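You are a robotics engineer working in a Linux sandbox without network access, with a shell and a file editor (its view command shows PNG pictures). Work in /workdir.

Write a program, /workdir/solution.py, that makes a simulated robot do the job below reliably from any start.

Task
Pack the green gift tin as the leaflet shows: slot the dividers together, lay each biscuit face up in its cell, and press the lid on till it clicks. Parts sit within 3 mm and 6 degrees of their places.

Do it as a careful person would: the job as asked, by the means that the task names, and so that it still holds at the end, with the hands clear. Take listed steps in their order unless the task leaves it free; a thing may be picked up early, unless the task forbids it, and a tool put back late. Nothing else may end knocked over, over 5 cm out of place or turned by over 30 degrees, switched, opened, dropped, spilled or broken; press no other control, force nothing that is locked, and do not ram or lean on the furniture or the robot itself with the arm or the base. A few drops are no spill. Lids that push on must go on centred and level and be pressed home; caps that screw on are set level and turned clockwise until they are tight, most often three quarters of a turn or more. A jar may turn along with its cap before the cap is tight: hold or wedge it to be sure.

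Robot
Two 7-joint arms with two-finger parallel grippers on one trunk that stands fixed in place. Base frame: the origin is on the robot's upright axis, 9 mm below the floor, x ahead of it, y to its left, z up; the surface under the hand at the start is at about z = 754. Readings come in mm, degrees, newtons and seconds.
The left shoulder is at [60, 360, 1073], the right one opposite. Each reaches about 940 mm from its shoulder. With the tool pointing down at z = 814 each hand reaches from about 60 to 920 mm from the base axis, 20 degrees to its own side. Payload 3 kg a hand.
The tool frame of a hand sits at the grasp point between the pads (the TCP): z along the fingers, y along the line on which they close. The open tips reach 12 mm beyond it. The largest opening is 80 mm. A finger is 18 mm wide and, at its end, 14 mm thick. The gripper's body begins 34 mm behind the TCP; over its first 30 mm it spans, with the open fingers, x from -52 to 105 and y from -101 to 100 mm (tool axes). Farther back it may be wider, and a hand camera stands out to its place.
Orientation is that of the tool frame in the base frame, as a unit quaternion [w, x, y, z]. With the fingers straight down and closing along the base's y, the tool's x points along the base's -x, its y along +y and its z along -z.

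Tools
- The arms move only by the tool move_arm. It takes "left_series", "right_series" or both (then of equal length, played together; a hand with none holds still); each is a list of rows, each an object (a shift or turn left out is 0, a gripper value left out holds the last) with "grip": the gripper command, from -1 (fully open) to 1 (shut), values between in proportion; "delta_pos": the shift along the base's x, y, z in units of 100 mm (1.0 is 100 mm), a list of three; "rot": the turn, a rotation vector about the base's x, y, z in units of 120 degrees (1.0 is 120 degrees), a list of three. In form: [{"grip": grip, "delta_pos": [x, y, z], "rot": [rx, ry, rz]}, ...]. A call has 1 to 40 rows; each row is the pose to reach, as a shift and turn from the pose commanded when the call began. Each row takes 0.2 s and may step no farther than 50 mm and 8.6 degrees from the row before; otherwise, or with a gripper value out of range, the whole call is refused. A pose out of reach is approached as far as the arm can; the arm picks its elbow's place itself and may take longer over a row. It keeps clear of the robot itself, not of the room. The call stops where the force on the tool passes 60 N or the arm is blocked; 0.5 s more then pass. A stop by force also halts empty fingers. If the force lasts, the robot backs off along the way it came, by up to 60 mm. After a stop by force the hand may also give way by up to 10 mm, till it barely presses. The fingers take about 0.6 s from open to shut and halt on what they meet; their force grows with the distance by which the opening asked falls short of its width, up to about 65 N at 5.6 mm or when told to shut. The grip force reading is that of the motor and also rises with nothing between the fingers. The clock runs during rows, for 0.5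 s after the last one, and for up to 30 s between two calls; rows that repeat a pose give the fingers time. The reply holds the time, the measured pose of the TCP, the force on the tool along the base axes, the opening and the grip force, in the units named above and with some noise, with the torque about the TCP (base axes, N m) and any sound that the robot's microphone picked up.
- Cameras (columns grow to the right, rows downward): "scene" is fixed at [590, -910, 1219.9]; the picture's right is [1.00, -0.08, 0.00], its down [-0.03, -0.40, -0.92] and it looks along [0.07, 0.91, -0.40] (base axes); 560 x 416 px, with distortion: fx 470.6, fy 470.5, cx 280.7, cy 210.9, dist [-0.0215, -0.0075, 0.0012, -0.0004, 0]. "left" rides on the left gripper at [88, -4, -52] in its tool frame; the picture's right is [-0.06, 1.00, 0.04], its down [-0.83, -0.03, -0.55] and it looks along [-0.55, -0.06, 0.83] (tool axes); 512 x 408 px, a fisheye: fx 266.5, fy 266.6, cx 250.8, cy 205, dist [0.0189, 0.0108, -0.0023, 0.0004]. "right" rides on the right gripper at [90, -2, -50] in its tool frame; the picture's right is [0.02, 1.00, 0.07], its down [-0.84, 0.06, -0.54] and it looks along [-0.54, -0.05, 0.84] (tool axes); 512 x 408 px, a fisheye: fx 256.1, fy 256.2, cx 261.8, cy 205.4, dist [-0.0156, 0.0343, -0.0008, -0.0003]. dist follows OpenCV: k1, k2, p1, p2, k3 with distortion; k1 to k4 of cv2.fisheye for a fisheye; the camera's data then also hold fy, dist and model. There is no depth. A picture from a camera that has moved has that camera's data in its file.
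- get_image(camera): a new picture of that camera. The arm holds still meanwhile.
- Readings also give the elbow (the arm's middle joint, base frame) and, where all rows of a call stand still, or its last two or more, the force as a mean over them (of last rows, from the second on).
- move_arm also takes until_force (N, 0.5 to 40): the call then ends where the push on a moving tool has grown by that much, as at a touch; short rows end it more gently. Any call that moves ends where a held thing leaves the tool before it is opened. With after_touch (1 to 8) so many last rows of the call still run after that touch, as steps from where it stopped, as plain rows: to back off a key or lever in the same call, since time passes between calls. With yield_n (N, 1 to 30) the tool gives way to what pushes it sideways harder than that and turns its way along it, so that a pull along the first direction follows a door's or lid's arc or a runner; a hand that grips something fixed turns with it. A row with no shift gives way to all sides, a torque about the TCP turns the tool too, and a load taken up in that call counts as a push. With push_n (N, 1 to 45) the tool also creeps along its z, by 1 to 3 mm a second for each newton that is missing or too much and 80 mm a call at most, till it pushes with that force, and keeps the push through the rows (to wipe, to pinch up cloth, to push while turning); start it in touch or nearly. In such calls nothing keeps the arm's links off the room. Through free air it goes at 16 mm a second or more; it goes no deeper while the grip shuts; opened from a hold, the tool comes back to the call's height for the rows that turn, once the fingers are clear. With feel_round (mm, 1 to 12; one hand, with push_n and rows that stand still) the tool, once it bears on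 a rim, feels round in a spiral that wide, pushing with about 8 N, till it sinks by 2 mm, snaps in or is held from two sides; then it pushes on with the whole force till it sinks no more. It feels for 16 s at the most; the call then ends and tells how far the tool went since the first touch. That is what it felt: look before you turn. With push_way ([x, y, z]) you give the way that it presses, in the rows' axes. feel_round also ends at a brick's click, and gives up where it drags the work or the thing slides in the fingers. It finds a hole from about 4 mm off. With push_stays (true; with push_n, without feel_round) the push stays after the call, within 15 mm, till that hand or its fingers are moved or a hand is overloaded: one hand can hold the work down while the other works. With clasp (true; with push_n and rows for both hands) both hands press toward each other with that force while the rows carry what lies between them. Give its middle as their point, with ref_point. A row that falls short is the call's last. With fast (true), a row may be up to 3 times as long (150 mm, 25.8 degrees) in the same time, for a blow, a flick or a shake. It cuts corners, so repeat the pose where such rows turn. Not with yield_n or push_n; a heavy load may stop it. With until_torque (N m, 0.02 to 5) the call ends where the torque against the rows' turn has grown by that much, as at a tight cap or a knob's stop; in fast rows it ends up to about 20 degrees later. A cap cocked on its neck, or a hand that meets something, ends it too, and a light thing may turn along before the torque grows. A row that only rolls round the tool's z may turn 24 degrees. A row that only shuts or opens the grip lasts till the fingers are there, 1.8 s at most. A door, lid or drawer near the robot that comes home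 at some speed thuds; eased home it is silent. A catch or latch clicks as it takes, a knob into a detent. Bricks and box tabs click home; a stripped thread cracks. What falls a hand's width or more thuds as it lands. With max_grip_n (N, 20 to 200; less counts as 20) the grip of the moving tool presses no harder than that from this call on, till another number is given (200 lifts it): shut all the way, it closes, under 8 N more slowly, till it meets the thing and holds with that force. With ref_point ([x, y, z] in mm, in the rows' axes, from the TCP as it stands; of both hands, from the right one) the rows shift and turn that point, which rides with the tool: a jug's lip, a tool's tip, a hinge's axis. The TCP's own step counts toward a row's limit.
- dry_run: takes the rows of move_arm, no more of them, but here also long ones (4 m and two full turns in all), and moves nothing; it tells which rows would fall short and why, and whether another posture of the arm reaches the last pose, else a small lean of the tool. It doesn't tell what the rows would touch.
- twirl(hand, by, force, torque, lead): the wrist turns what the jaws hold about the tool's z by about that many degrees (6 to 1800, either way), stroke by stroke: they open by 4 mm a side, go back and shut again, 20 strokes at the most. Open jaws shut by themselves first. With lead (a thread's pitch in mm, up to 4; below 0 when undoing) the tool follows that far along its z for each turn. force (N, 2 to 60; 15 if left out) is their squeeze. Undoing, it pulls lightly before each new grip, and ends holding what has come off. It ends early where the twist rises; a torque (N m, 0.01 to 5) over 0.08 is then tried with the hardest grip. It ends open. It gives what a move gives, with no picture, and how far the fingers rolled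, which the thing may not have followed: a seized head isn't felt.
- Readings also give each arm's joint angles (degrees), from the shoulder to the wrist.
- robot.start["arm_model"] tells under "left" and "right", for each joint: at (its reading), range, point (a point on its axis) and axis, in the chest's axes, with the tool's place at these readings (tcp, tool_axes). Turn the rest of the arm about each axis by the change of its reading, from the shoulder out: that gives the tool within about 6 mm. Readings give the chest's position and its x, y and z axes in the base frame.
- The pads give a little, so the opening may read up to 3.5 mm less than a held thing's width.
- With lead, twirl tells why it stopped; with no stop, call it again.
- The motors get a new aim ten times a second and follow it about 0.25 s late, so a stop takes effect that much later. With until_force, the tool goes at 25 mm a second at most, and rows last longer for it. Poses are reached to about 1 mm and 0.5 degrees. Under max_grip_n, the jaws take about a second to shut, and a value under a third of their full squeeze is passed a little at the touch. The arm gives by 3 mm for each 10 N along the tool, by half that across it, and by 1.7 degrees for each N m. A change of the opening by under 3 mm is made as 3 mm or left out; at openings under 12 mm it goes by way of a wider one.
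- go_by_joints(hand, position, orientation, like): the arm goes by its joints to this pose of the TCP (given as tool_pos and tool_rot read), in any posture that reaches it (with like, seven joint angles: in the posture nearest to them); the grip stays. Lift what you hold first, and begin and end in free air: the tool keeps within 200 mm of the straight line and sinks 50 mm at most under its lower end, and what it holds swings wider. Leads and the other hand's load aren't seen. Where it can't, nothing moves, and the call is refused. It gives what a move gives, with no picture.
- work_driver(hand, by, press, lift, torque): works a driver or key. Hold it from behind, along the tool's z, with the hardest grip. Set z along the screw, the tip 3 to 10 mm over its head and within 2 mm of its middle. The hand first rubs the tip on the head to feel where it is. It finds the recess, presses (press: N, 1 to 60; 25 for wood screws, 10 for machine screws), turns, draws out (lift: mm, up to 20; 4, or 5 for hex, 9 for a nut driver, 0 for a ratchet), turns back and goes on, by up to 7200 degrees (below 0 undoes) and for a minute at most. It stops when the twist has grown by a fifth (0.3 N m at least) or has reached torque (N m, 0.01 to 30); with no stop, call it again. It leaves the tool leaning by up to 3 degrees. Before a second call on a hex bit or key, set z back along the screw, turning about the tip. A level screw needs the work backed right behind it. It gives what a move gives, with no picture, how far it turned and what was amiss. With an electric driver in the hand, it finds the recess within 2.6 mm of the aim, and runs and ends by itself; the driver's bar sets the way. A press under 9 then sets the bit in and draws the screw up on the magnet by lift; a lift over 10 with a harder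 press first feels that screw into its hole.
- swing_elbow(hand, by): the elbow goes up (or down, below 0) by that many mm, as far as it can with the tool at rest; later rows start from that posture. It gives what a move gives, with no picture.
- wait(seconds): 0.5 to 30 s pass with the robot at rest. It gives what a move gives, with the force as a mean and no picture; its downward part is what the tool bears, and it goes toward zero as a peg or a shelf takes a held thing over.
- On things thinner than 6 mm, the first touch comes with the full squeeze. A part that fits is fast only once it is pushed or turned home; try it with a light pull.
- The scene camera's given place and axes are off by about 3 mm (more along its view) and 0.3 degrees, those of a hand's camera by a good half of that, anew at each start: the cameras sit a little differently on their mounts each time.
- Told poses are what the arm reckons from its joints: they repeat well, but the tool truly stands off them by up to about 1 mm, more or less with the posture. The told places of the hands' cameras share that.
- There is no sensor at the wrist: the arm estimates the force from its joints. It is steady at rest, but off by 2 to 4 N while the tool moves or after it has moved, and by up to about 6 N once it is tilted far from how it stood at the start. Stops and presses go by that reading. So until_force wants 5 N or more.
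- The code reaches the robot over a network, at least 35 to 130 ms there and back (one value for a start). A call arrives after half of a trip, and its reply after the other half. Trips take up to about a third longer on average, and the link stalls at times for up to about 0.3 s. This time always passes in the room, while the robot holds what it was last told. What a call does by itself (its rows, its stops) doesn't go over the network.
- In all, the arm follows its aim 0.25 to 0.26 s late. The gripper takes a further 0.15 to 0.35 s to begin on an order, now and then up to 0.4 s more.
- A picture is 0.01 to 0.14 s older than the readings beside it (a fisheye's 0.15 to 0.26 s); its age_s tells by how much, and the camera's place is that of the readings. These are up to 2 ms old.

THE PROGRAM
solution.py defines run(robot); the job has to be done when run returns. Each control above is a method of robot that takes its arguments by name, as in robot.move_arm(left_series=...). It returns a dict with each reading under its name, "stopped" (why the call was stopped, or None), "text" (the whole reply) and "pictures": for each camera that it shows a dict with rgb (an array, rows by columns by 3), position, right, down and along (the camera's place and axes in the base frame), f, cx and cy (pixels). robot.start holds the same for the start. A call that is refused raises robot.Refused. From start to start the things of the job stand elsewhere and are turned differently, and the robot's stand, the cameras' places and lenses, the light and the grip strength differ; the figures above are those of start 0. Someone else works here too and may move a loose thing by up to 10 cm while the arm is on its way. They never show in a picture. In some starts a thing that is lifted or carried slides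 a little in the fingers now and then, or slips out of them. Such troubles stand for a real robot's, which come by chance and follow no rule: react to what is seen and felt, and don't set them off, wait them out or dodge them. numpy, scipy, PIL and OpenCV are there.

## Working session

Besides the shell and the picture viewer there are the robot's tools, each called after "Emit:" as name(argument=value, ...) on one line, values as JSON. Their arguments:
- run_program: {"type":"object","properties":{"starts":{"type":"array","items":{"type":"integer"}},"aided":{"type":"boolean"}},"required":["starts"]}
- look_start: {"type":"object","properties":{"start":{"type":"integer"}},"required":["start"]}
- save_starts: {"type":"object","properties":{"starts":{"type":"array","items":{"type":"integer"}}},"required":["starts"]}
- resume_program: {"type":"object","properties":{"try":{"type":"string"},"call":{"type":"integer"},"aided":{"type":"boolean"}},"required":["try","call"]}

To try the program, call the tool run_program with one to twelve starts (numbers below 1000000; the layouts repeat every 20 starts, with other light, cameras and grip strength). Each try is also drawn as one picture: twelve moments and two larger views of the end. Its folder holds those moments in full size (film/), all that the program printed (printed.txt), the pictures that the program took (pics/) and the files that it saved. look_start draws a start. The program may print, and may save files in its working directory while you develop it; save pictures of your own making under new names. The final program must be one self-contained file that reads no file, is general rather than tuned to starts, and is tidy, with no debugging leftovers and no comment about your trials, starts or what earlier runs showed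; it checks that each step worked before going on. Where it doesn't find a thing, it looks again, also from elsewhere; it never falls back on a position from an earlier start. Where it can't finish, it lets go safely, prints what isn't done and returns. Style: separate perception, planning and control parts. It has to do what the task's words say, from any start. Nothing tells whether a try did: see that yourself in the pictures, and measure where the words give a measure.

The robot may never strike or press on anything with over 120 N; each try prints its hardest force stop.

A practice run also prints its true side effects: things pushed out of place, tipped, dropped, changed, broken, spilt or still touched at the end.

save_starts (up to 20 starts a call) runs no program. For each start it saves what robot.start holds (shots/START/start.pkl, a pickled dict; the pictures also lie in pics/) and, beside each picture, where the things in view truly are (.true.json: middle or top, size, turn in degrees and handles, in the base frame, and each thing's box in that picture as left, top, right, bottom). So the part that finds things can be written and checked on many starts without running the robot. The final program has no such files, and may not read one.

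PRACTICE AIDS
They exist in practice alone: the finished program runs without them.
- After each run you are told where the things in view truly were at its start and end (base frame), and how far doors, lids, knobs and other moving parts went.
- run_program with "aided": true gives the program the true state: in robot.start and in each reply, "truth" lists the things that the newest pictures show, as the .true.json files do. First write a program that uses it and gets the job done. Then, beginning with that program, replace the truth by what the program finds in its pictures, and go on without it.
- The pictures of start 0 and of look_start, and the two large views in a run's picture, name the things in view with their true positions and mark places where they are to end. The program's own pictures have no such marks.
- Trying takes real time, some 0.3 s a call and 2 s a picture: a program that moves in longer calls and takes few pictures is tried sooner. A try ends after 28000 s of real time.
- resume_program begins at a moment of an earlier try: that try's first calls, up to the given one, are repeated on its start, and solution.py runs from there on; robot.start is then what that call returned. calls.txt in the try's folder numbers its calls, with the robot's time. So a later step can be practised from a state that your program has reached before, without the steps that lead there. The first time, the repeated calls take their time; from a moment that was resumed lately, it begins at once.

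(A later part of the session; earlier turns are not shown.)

View /workdir/view/s.png

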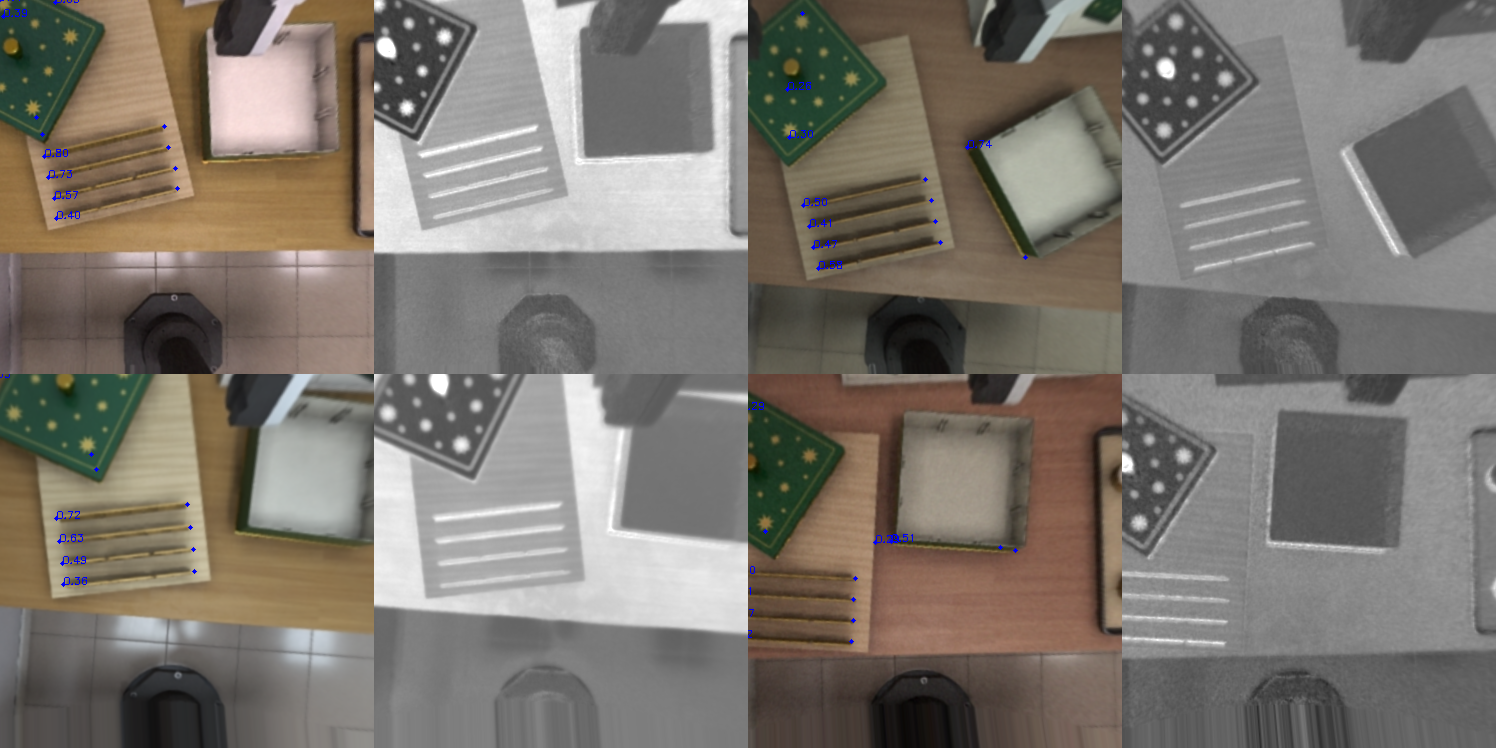

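```bash
cd /workdir && ls . src dev runs && cat src/a_head.py src/b_view.py
```

```text
.:
dev
pics
runs
shots
solution.py
src
start0
view

dev:
aided.py
base.py
bias.py
calls.py
cam.py
data.py
ex1.py
ex2.py
ex3.py
ex4.py
give.py
m1.py
montage.py
rec.py
rel.py
sheet.py
t_spot.py
truth.py

runs:
002_start1
003_start0
004_start0
005_start7
007_start6
008_start6
009_start18
009_start6
010_start6
011_start6
012_start100
012_start101
012_start102
012_start103
012_start104
012_start105
012_start107
012_start108
012_start109
012_start110
013_start111
013_start112
013_start113
013_start114
013_start115
013_start116
013_start117
013_start119

src:
a_head.py
b_view.py
b_w_things.py
c_reach.py
e_arm.py
"""Pack the gift tin: slot the dividers in, lay the biscuits in their cells, press the lid on.

Lengths are in mm and angles in degrees, in the robot's base frame. The sizes of the parts are
those of a set of scale 1; the scale of the set on the table is measured from its tin.
"""
from copy import copy
from dataclasses import dataclass, replace

import cv2
import numpy as np
from scipy import ndimage
from scipy.optimize import least_squares
from scipy.spatial.transform import Rotation

# The set.
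TIN_HALF, TIN_HEIGHT, TIN_FLOOR = 95.3, 40.0, 3.8
CELL_PITCH = 64.0
CARD_HALF, CARD_HEIGHT, CARD_THICKNESS, RACK_TOP = 93.0, 32.0, 2.5, 37.2
BISCUIT_RADIUS, BISCUIT_HEIGHT, ICING_RADIUS = 22.7, 15.3, 21.6
TRAY_FLOOR, TRAY_RIM = 4.0, 12.0
LID_HALF, LID_LINE, LID_SKIRT, LID_SEAT, KNOB_HEIGHT, KNOB_RADIUS = 100.5, 88.7, 12.0, 2.0, 24.0, 11.4

# The leaflet: the biscuit for each cell, by the cell's steps from the middle of the tin.
CELLS = {(1, 1): "chocolate", (1, -1): "chocolate", (-1, 1): "chocolate", (-1, -1): "chocolate",
         (1, 0): "apricot", (0, 1): "apricot", (0, -1): "apricot", (-1, 0): "apricot", (0, 0): "raspberry"}
SYMMETRY = {"chocolate": 6.0, "apricot": 72.0, "raspberry": 360.0}

# The gripper, in its tool frame.
TIP, FINGER_HALF_WIDTH, FINGER_THICKNESS, WIDE_OPEN = 12.5, 9.0, 14.0, 80.0
PAD_FRONT, PAD_THICKNESS, PAD_START, PAD_END = 8.7, 9.7, -4.2, 10.0

UP = np.array([0.0, 0.0, 1.0])
FINGERS_DOWN = np.diag([-1.0, 1.0, -1.0])


class Trouble(Exception):
    """A step can't be finished."""


# ---------------------------------------------------------------------------------------------
# Geometry
# ---------------------------------------------------------------------------------------------

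def wrap(angle, period=360.0, around=0.0):
    return (angle - around + period / 2) % period - period / 2 + around


def turn(rotvec):
    return Rotation.from_rotvec(rotvec, degrees=True).as_matrix()


def rotvec_of(matrix):
    return Rotation.from_matrix(matrix).as_rotvec(degrees=True)


def about_z(angle):
    return turn(np.multiply.outer(angle, UP))


def heading(angle):
    angle = np.radians(angle)
    return np.stack([np.cos(angle), np.sin(angle), np.zeros_like(angle)], -1)


def bearing(vector):
    return np.degrees(np.arctan2(vector[..., 1], vector[..., 0]))


def length(vector):
    return np.linalg.norm(vector, axis=-1)


def flat_distance(a, b):
    return length((np.asarray(a) - b)[..., :2])


def at_height(point, z):
    return np.array([point[0], point[1], z], float)


@dataclass
class Pose:
    """A frame, or a stack of frames: origin p, axes in the columns of R."""
    p: np.ndarray
    R: np.ndarray

    def __mul__(self, other):
        return Pose(self.p + self.R @ other.p, self.R @ other.R)

    def inverse(self):
        return Pose(-self.R.T @ self.p, self.R.T)

    def apply(self, points):
        return np.asarray(points, float) @ np.swapaxes(self.R, -1, -2) + self.p[..., None, :]

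    def moved(self, shift):
        return Pose(self.p + shift, self.R)

    def raised(self, height):
        return self.moved(height * UP)

    @property
    def yaw(self):
        return bearing(self.R[..., :, 1]) - 90.0

    @property
    def lean(self):
        return np.degrees(np.arccos(min(1.0, abs(self.R[2, 2]))))


def hand_pose(tips, yaw, tilt=0.0):
    """The hand with its fingertips at a point. Its camera faces yaw; tilt above 0 lowers the camera."""
    R = about_z(yaw) @ turn([0.0, -tilt, 0.0]) @ FINGERS_DOWN
    return Pose(np.asarray(tips, float) - TIP * R[..., :, 2], R)



# ---------------------------------------------------------------------------------------------
# Perception
# ---------------------------------------------------------------------------------------------

# Tones are mixes of the logarithms of red, green and blue. A step in a tone does not depend on
# the camera's gain or colour cast.
BRIGHT = np.array([1.0, 1.0, 1.0]) / 3
RED = np.array([1.0, 0.0, 0.0])
BLUE = np.array([0.0, 0.0, 1.0])
WARM = np.array([0.6, 0.4, -1.0])
GREEN = np.array([-0.8, 1.0, -0.2])


def camera_pose(picture):
    left, _, right = np.linalg.svd(np.array([picture["right"], picture["down"], picture["along"]], float).T)
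    return Pose(np.array(picture["position"], float), left @ right)


class View:
    """A picture, with its camera's geometry and the gripper that stands in its way."""

    def __init__(self, picture, mount=None, mount_error=(0.0, 0.0, 0.0), opening=WIDE_OPEN):
        self.camera, self.hand, self.opening = camera_pose(picture), None, opening
        if mount is not None:
            self.hand = self.camera * mount.inverse()
            self.camera = self.hand * mount.moved(mount_error)
        self.focal = np.array([picture["f"], picture.get("fy", picture["f"])])
        self.middle = np.array([picture["cx"], picture["cy"]]) - 0.5
        self.fisheye, self.distortion = picture.get("model") == "fisheye", picture.get("dist", [0.0] * 5)
        self.image = cv2.GaussianBlur(np.asarray(picture["rgb"], np.float32), (0, 0), 0.6) + 15.0

    def project(self, points):
        local = (points - self.camera.p) @ self.camera.R
        if self.fisheye:
            radius = length(local[..., :2]) + 1e-9
            angle = np.arctan2(radius, local[..., 2])
            gain = angle * np.polyval([*self.distortion[::-1], 1.0], angle ** 2) / radius
            return local[..., :2] * gain[..., None] * self.focal + self.middle
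        k1, k2, p1, p2, k3 = self.distortion
        flat = local[..., :2] / local[..., 2:]
        square = np.sum(flat ** 2, -1, keepdims=True)
        gain = np.polyval([k3, k2, k1, 1.0], square) + 2 * flat @ [[p2], [p1]]
        return (flat * gain + square * [p2, p1]) * self.focal + self.middle

    def sees(self, points):
        """Which points are in the picture and not behind the gripper."""
        pixels = self.project(points)
        seen = np.all((pixels > 3) & (pixels < np.array(self.image.shape[1::-1]) - 4), -1)
        if self.fisheye:
            seen &= length(pixels - self.middle) < 0.53 * self.image.shape[1]
        if self.hand is not None:
            eye = (self.camera.p - self.hand.p) @ self.hand.R
            rays = (points - self.camera.p) @ self.hand.R
            _, y, z = np.moveaxis(eye + rays * eye[0] / np.maximum(-rays[..., :1], 1e-6), -1, 0)
            aside = np.abs(y) - self.opening / 2
            finger = (z < 23.0) & (aside > np.maximum(-7.0, -z - 24.0)) & (aside < 22.0 + np.maximum(0.0, 4.0 - z))
            seen &= ~finger & (z > -24.0)
        return seen

    def at(self, pixels):
        rows = pixels.reshape(-1, *pixels.shape[-2:]).astype(np.float32)
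        colours = cv2.remap(self.image, rows, None, cv2.INTER_LINEAR, borderMode=cv2.BORDER_REPLICATE)
        return colours.reshape(*pixels.shape[:-1], 3)

    def colours(self, points):
        return np.log(self.at(self.project(points)))


@dataclass
class Outline:
    """Points on the edges of a thing. Seen along its tangent, the tone is higher on an edge's left."""
    points: np.ndarray
    tangents: np.ndarray
    tones: np.ndarray

    @classmethod
    def of_lines(cls, lines, tone, spacing):
        points, tangents = [], []
        for start, end in np.array(lines, float):
            count = max(3, int(length(end - start) / spacing))
            points += list(np.linspace(start, end, count))
            tangents += [(end - start) / length(end - start)] * count
        return cls(np.array(points), np.array(tangents), np.tile(tone, (len(points), 1)))

    @classmethod
    def of_square(cls, half, z, tone, corner=8.0):
        side = np.array([[half, corner - half, z], [half, half - corner, z]])
        return cls.of_lines([side @ about_z(angle).T for angle in (0, 90, 180, 270)], tone, 4.0)

    @classmethod
    def of_circle(cls, radius, tone):
        angles = np.arange(0.0, 360.0, 5.0)
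        return cls(radius * heading(angles), heading(angles + 90.0), np.tile(tone, (len(angles), 1)))

    def __add__(self, other):
        return Outline(np.vstack([self.points, other.points]), np.vstack([self.tangents, other.tangents]),
                       np.vstack([self.tones, other.tones]))


@dataclass
class Fit:
    pose: Pose
    scale: float
    seen: np.ndarray
    matched: np.ndarray

    @property
    def support(self):
        """The share of the outline in view that lies on edges of the pictures."""
        return self.matched.sum() / max(self.seen.sum(), 0.25 * len(self.seen))


def find_edges(view, points, tangents, tones, search):
    """For each point, the pixel of the best edge up to search mm to either side, its normal and its strength."""
    pixels = view.project(points)
    along = view.project(points + tangents) - pixels
    normals = along[:, ::-1] * [1, -1] / length(along)[:, None]
    span = np.maximum(2.5, search * view.focal[0] / length(points - view.camera.p))[:, None]
    offsets = np.arange(-np.ceil(span.max()) - 3, np.ceil(span.max()) + 3.1, 0.5)
    across = offsets[:, None] * normals[:, None]
    colours = sum(view.at((pixels + k * normals[:, ::-1] * [1, -1])[:, None] + across) for k in (-1, 0, 1)) / 3
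    profiles = np.einsum("nkc,nc->nk", colours, tones / colours.mean(1))
    slope = 2 * ndimage.gaussian_filter1d(profiles, 1.2, axis=1, order=1)
    peaks = (slope >= np.roll(slope, 1, 1)) & (slope > np.roll(slope, -1, 1)) & (np.abs(offsets) <= span)
    merit = np.where(peaks, slope * (1 - 0.5 * (offsets / span) ** 2), 0.0)
    rows, best = np.arange(len(points)), np.clip(merit.argmax(1), 1, len(offsets) - 2)
    before, peak, after = slope[rows, best - 1], slope[rows, best], slope[rows, best + 1]
    offset = offsets[best] + 0.25 * np.clip((after - before) / np.maximum(2 * peak - before - after, 1e-6), -1, 1)
    return pixels + offset[:, None] * normals, normals, merit[rows, best]


def fit_outline(views, outline, pose, scale, spread, search):
    """Move an outline onto the edges in the views.

    spread tells how far it may be off in its own x, y and z, in its turns about them and in percent
    of its scale; 0 holds a value fixed.
    """
    spread = np.array(spread, float)
    free = spread > 0

    def placed(values):
        change = np.zeros(7)
        change[free] = values * spread[free]
        return pose * Pose(change[:3], turn(change[3:6])), scale * (1 + change[6] / 100)

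    def misses(values):
        frame, size = placed(values)
        points = frame.apply(size * outline.points)
        return np.array([np.sum((view.project(points) - pixels) * normals, 1)
                         for view, (pixels, normals, _) in zip(views, edges)])

    values = np.zeros(free.sum())
    for share in (1.0, 0.6, 0.3, 0.1, 0.0):
        frame, size = placed(values)
        points, tangents = frame.apply(size * outline.points), outline.tangents @ frame.R.T
        edges = [find_edges(view, points, tangents, outline.tones, share * search) for view in views]
        seen = np.array([view.sees(points) for view in views])
        found = seen & np.array([strength > 0.03 for _, _, strength in edges])
        values = least_squares(lambda v: np.append(misses(v)[found], v), values,
                               loss="soft_l1" if share > 0.5 else "cauchy", f_scale=0.7).x
    return Fit(*placed(values), seen.sum(0), (found & (np.abs(misses(values)) < 1.2)).sum(0))
```

```bash
cd /workdir && cat src/b_w_things.py src/c_reach.py src/e_arm.py
```

```text
def find_mount_error(view):
    """How far a hand's camera sits from its told place, by how it sees the finger pads; None if unclear."""
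    x, y = PAD_FRONT, view.opening / 2 + PAD_THICKNESS
    pad = np.array([[[x, y, PAD_END - 1], [x, y, PAD_START + 3]], [[x - 3, y, PAD_START], [2 - x, y, PAD_START]],
                    [[x, y - 6, PAD_END], [x, y - 2, PAD_END]]])
    bare = copy(view)
    bare.hand = None
    fit = fit_outline([bare], Outline.of_lines([*pad, *(pad[:, ::-1] * [1, -1, 1])], BRIGHT, 1.0),
                      view.hand, 1.0, [3, 3, 3, 0, 0, 0, 0], 7.0)
    return (view.hand.p - fit.pose.p) @ view.hand.R if fit.support > 0.85 else None


def level_grid(middle, half, step, yaw=0.0):
    """A level square of points round middle, whose first index runs along yaw."""
    offsets = np.arange(-half, half + step / 2, step)
    return middle + offsets[:, None, None] * heading(yaw) + offsets[:, None] * heading(yaw + 90.0)


def peaks_of(score, least, apart):
    return zip(*np.nonzero((score > least) & (score == ndimage.maximum_filter(score, apart))))


def distinct(candidates, apart):
    """The poses of (score, pose) pairs, the best first, without those near a better one."""
    kept = []
    for _, pose in sorted(candidates, key=lambda pair: -pair[0]):
        if all(flat_distance(pose.p, other.p) > apart for other in kept):
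            kept.append(pose)
    return kept


def spot_squares(view, middle, tones, halves, step=3.0):
    """Rough poses of level squares at the height of middle, into which one of the tones rises."""
    candidates = []
    for yaw in np.arange(0.0, 90.0, 3.0):
        grid = level_grid(middle, 420.0, step, yaw)
        image, seen = view.colours(grid) @ np.transpose(tones), view.sees(grid)
        sides = []
        for axis in (0, 1):
            slope = ndimage.gaussian_filter(image, (1, 1, 0), order=(1 - axis, axis, 0))
            for sign in (1, -1):
                evidence = np.tanh((sign * slope).max(-1).clip(0) ** 2 / 0.04 ** 2) * seen
                sides.append((ndimage.uniform_filter1d(evidence, int(1.8 * min(halves) / step) | 1, 1 - axis), sign, axis))
        for half in np.unique(np.round(np.array(halves) / step)).astype(int):
            around = np.array([np.roll(side, sign * half, axis) for side, sign, axis in sides])
            score = (around.mean(0) + around.min(0)) / 2
            candidates += [(score[at], Pose(grid[at], about_z(yaw))) for at in peaks_of(score, 0.25, 15)]
    return distinct(candidates, 20.0)[:4]


TIN_RIM = Outline.of_square(TIN_HALF, -1.4, np.array([0.8, -0.4, 0.6]))
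LID_BORDER = Outline.of_square(LID_LINE + 1.3, 0.0, RED)
LID_INNER_BORDER = Outline.of_square(LID_LINE - 1.3, 0.0, -RED)


def spot_tin(view, middle, scales):
    """The tin's rough pose and scale, taking its rim to be at the height of middle; or None."""
    for pose in spot_squares(view, middle, [BLUE - RED, BLUE / 2], TIN_HALF * np.array(scales)):
        if np.median(view.colours(level_grid(pose.p, 60.0, 5.0)) @ GREEN) > 0.25:
            continue
        fit = max((fit_outline([view], TIN_RIM, pose, scale, [4, 4, 0, 0, 0, 2, 2], 6.0) for scale in scales),
                  key=lambda fit: fit.support)
        if fit.support > 0.55:
            return fit
    return None


def fit_lid(views, pose, scale, search=12.0):
    fit = fit_outline(views, LID_BORDER, pose, scale, [8, 8, 10, 4, 4, 4, 0], search)
    fit = fit_outline(views, LID_BORDER + LID_INNER_BORDER, fit.pose, scale, [3, 3, 3, 3, 3, 3, 0], 1.5)
    return fit


def spot_lid(view, middle, scale):
    for pose in spot_squares(view, middle, [GREEN / 3], LID_HALF * scale * np.array([0.97, 1.0, 1.03, 1.06])):
        fit = fit_lid([view], pose, scale)
        if fit.support > 0.6:
            return fit
    return None


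def spot_cards(view, middle, scale, half, step=2.0):
    """Rough poses of the top edges of upright cards, at the height of middle."""
    candidates, run = [], int(2 * CARD_HALF * scale / step) | 1
    for yaw in np.arange(0.0, 90.0, 2.0):
        grid = level_grid(middle, half, step, yaw)
        image, seen = ndimage.gaussian_filter(view.colours(grid) @ WARM, 0.7), view.sees(grid)
        for axis in (0, 1):
            ridge = image - np.maximum(np.roll(image, 6, 1 - axis), np.roll(image, -6, 1 - axis))
            stripe = ndimage.uniform_filter1d(np.tanh(ridge.clip(0) / 0.15) * seen, run, axis, mode="constant")
            beyond = [np.roll(ndimage.uniform_filter1d(image, 5, axis), k * (run // 2 + 3), axis) for k in (1, -1)]
            ends = ndimage.uniform_filter1d(image, run, axis) - np.maximum(*beyond)
            score = stripe * np.tanh(ends / 0.25)
            candidates += [(score[at], Pose(grid[at], about_z(yaw + 90.0 * axis))) for at in peaks_of(score, 0.15, 9)]
    return [(max(s for s, q in candidates if q is p), p) for p in distinct(candidates, 22.0)]


def motif_points(kind, count=60):
    """The edge of the window in a biscuit's face, anticlockwise, upright along y."""
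    angles = np.arange(count) * 360.0 / count + 180.0 / count
    if kind == "chocolate":
        return 8.6 * heading(angles)
    if kind == "apricot":
        off_point = np.radians(np.abs(wrap(angles - 90.0, 72.0)))
        return (5.9 / np.cos(off_point - np.radians(61.0)))[:, None] * heading(angles)
    radii = np.interp(np.abs(wrap(angles - 90.0)), [0, 12, 25, 42, 60, 75, 90, 110, 135, 160, 180],
                      [6.0, 9.0, 10.9, 11.9, 11.6, 10.6, 9.0, 7.6, 7.2, 8.1, 10.4])
    return radii[:, None] * heading(angles)


def face_outline(kind):
    tone = 0.4 * BLUE - RED if kind == "chocolate" else BLUE
    window = motif_points(kind)
    tangents = np.roll(window, -1, 0) - np.roll(window, 1, 0)
    return Outline.of_circle(ICING_RADIUS, tone) + Outline(window, tangents / length(tangents)[:, None],
                                                           np.tile(-tone, (len(window), 1)))


@dataclass
class Biscuit:
    kind: str
    pose: Pose


def read_face(view, pose, scale):
    """The kind of the biscuit whose face is about at pose, and the face turned to its motif."""
    window = motif_points("chocolate")
    radii = np.arange(1.0, 19.0)
    colours = view.colours(pose.apply(scale * radii[:, None, None] * window / length(window)[:, None]))
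    colours -= np.median(colours[radii > 13.5], (0, 1))
    red, green, blue = np.median(colours[radii < 5.5], (0, 1))
    if blue > -0.3 and red + blue > -0.3:
        return Biscuit("chocolate", pose)
    kind = "apricot" if green - blue > -0.15 * blue else "raspberry"
    opening = np.clip(colours[radii < 14.5, :, 2] / (0.5 * blue), 0, 1).sum(0)
    shape = length(motif_points(kind))
    harmonics = np.fft.rfft(opening) * np.conj(np.fft.rfft(shape)) * (np.arange(len(shape) // 2 + 1) > 1)
    return Biscuit(kind, Pose(pose.p, pose.R @ about_z(float(np.argmax(np.fft.irfft(harmonics, 360))))))


def fit_biscuit(views, pose, scale, spread, search):
    """The biscuit that lies face up near pose, or None. spread: how far off it may be sideways, in height and tilt."""
    aside, height, tilt = spread
    biscuit = read_face(views[-1], pose, scale)
    disc = Outline.of_circle(ICING_RADIUS, face_outline(biscuit.kind).tones[0])
    fit = fit_outline(views, disc, pose, scale, [aside, aside, height, tilt, tilt, 0, 0], search)
    biscuit = read_face(views[-1], fit.pose, scale)
    fit = fit_outline(views, face_outline(biscuit.kind), biscuit.pose, scale, [1, 1, min(height, 3), tilt, tilt, 5, 0], 1.5)
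    return Biscuit(biscuit.kind, fit.pose), fit


def spot_biscuits(view, middle, scale, half, step=1.5):
    """The biscuits whose faces are at about the height of middle."""
    grid = level_grid(middle, half, step)
    image = ndimage.gaussian_filter(view.colours(grid), (1.2, 1.2, 0))

    def ring(radius):
        shifts = np.round(radius * scale / step * heading(np.arange(0.0, 360.0, 30.0))).astype(int)
        return np.array([np.roll(image, shift[:2], (0, 1)) for shift in shifts])

    icing = ring(16.0)
    colour = icing.mean(0)
    score = (np.minimum(length(image - colour), 1.5 * np.sort(length(ring(28.0) - colour), 0)[2:8].mean(0))
             - 1.5 * length(icing - colour).mean(0)) * view.sees(grid)
    places = distinct([(score[at], Pose(grid[at], np.eye(3))) for at in peaks_of(score, 0.03, 9)], 25.0)
    return [(*fit_biscuit([view], pose, scale, (4, 0, 0), 4.0), score.ravel()[length(grid-pose.p).argmin()]) for pose in places[:25]]

# ---------------------------------------------------------------------------------------------
# Planning
# ---------------------------------------------------------------------------------------------

class Reach:
    """What an arm can reach and how it gives under load, from the robot's own arm model."""

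    def __init__(self, start, side):
        model = start["arm_model"][side]
        shoulder, elbow, wrist = np.array(model["point"])[[1, 3, 5]]
        hand = np.array(model["tcp"]) - wrist
        along = hand @ model["axis"][6]
        self.shoulder = np.array(start["chest position"]) + shoulder
        self.span = length(elbow - shoulder) + length(wrist - elbow)
        self.hand_length, self.hand_offset = abs(along), np.sqrt(hand @ hand - along ** 2)
        low, high = sorted(-np.sign(along) * np.array(model["range"][6]))
        self.twist_middle, self.twist_range = (low + high) / 2, (high - low) / 2

    def slack(self, pose):
        """How far the arm is from being fully stretched."""
        along = pose.R[..., :, 2]
        flange = pose.p - self.hand_length * along - self.shoulder
        axial = np.sum(flange * along, -1)
        radial = np.sqrt(np.maximum(np.sum(flange ** 2, -1) - axial ** 2, 0.0))
        return self.span - np.hypot(axial, radial - self.hand_offset)

    def twist(self, pose):
        """The wrist's turn from the posture with the camera on the shoulder's side."""
        home = np.einsum("...i,...ij->...j", self.shoulder - pose.p, pose.R)
        return wrap(bearing(home), around=self.twist_middle)

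    def yaw(self, pose):
        """The hand's yaw, counted the way round that the wrist can go."""
        return wrap(pose.yaw, around=self.twist(pose) + bearing(pose.p - self.shoulder))

    def cost(self, pose):
        """0 for a comfortable pose, more near the arm's limits, infinite beyond them."""
        slack, twist = self.slack(pose), self.twist(pose)
        spare = self.twist_range - np.abs(twist - self.twist_middle)
        cost = (np.maximum(0.0, 25.0 - slack) ** 2 / 25.0 + np.maximum(0.0, 30.0 - spare) / 3.0
                + np.abs(twist) / 60.0)
        return np.where((slack > 2.0) & (spare > 10.0), cost, np.inf)

    def drawn_in(self, pose, slack):
        """The pose, shifted toward the shoulder as far as it takes to leave that much slack."""
        for _ in range(6):
            lack = slack - self.slack(pose)
            if lack > 0:
                pose = pose.moved(lack * heading(bearing(self.shoulder - pose.p)))
        return pose

    def give(self, pose):
        """Shift and turn of the tool for each mm that an upward force lifts it off its aim."""
        arm = pose.p - self.shoulder
        outward, radius = heading(bearing(arm)), length(arm[:2])
        return UP - 0.65 * arm[2] / radius * outward, np.degrees(1.1 / radius) * np.cross(outward, UP)

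    def path(self, start, goal, step):
        """Poses from start to goal, at most step apart, that ease in and out and stay in reach."""
        spin = self.yaw(goal) - self.yaw(start)
        swing = rotvec_of(about_z(-spin) @ goal.R @ start.R.T)
        slack = min(self.slack(start), self.slack(goal), 15.0) - 1.0
        count = int(np.ceil(1.3 * max(length(goal.p - start.p) / step, (abs(spin) + length(swing)) / 8.0, 0.1)))
        while True:
            shares = np.arange(1, count + 1) / count
            shares -= 0.3 * np.sin(2 * np.pi * shares) / (2 * np.pi)
            poses = [self.drawn_in(Pose(start.p + t * (goal.p - start.p),
                                        about_z(t * spin) @ turn(t * swing) @ start.R), slack) for t in shares]
            if length(np.diff([start.p] + [pose.p for pose in poses], axis=0)).max() < 48.0:
                return poses
            count += 2


# ---------------------------------------------------------------------------------------------
# Control
# ---------------------------------------------------------------------------------------------

class Arm:
    """One arm: its readings, and moves given as poses in the base frame."""

    def __init__(self, robot, side):
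        self.robot, self.side = robot, side
        self.reach = Reach(robot.start, side)
        self.sounds = []
        self._read(robot.start)

    def _read(self, reply):
        w, x, y, z = reply[self.side + "_tool_rot"]
        self.pose = Pose(np.array(reply[self.side + "_tool_pos"], float), Rotation.from_quat([x, y, z, w]).as_matrix())
        self.force = np.array(reply[self.side + "_wrist_force"], float)
        self.torque = np.array(reply[self.side + "_torque"], float)
        self.opening = reply[self.side + "_grip_width"]
        self.angles = reply[self.side + "_joint angles"]
        self.stopped = reply["stopped"]
        if reply.get("heard"):
            self.sounds.append(str(reply["heard"]))

    def _send(self, steps, opening=None, **options):
        """One call of move_arm; a step is a shift and a rotation vector."""
        rows = [{"delta_pos": [float(v) / 100 for v in shift], "rot": [float(v) / 120 for v in spin]}
                for shift, spin in steps]
        if opening is not None:
            for row in rows:
                row["grip"] = float(np.clip(1 - 2 * opening / WIDE_OPEN, -1, 1))
        self._read(self.robot.move_arm(**{self.side + "_series": rows}, **options))

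    def move(self, *goals, step=40.0, **options):
        """Go through the goals. False if something stopped the arm."""
        poses = []
        for start, goal in zip((self.pose,) + goals, goals):
            poses += self.reach.path(start, goal, step)
        for first in range(0, len(poses), 40):
            here = self.pose
            self._send([(pose.p - here.p, rotvec_of(pose.R @ here.R.T)) for pose in poses[first:first + 40]], **options)
            if self.stopped:
                return False
        return True

    def settle(self, goal, within=0.45):
        """Take out what is left of the error after a move in free air."""
        for _ in range(4):
            shift, spin = goal.p - self.pose.p, rotvec_of(goal.R @ self.pose.R.T)
            if length(shift * [1, 1, 0.5]) < within and length(spin) < within:
                break
            gain = 0.6 if length(shift) < 2.0 else 1.0
            self._send([(t * gain * shift, t * gain * spin) for t in (0.33, 0.67, 1.0, 1.0)])

    def set_opening(self, opening, **options):
        self._send([(np.zeros(3), np.zeros(3))] * 3, opening, **options)

    def press(self, line, done, limit, step=1.5):
        """Push straight down along the upright through line until done(force), or up to a force.

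        The arm gives sideways as well as upward, so its aim is led off the line to make up for that.
        """
        aim, rest = self.pose, self.force[2]
        for _ in range(80):
            shift, spin = self.reach.give(line)
            z = aim.p[2] - step
            sag = max(0.0, self.pose.p[2] - z - step / 2)
            goal = Pose(at_height(line.p - sag * shift, z), turn(-sag * spin) @ line.R)
            self._send([(goal.p - aim.p, rotvec_of(goal.R @ aim.R.T))])
            aim = self.pose if self.stopped else goal
            force = self.force[2] - rest
            if self.stopped or force > limit or done(force):
                break
        lowest = self.pose
        self._send([(t * (lowest.p - aim.p), t * rotvec_of(lowest.R @ aim.R.T)) for t in (0.25, 0.5, 0.75, 1.0)])
        return lowest
```

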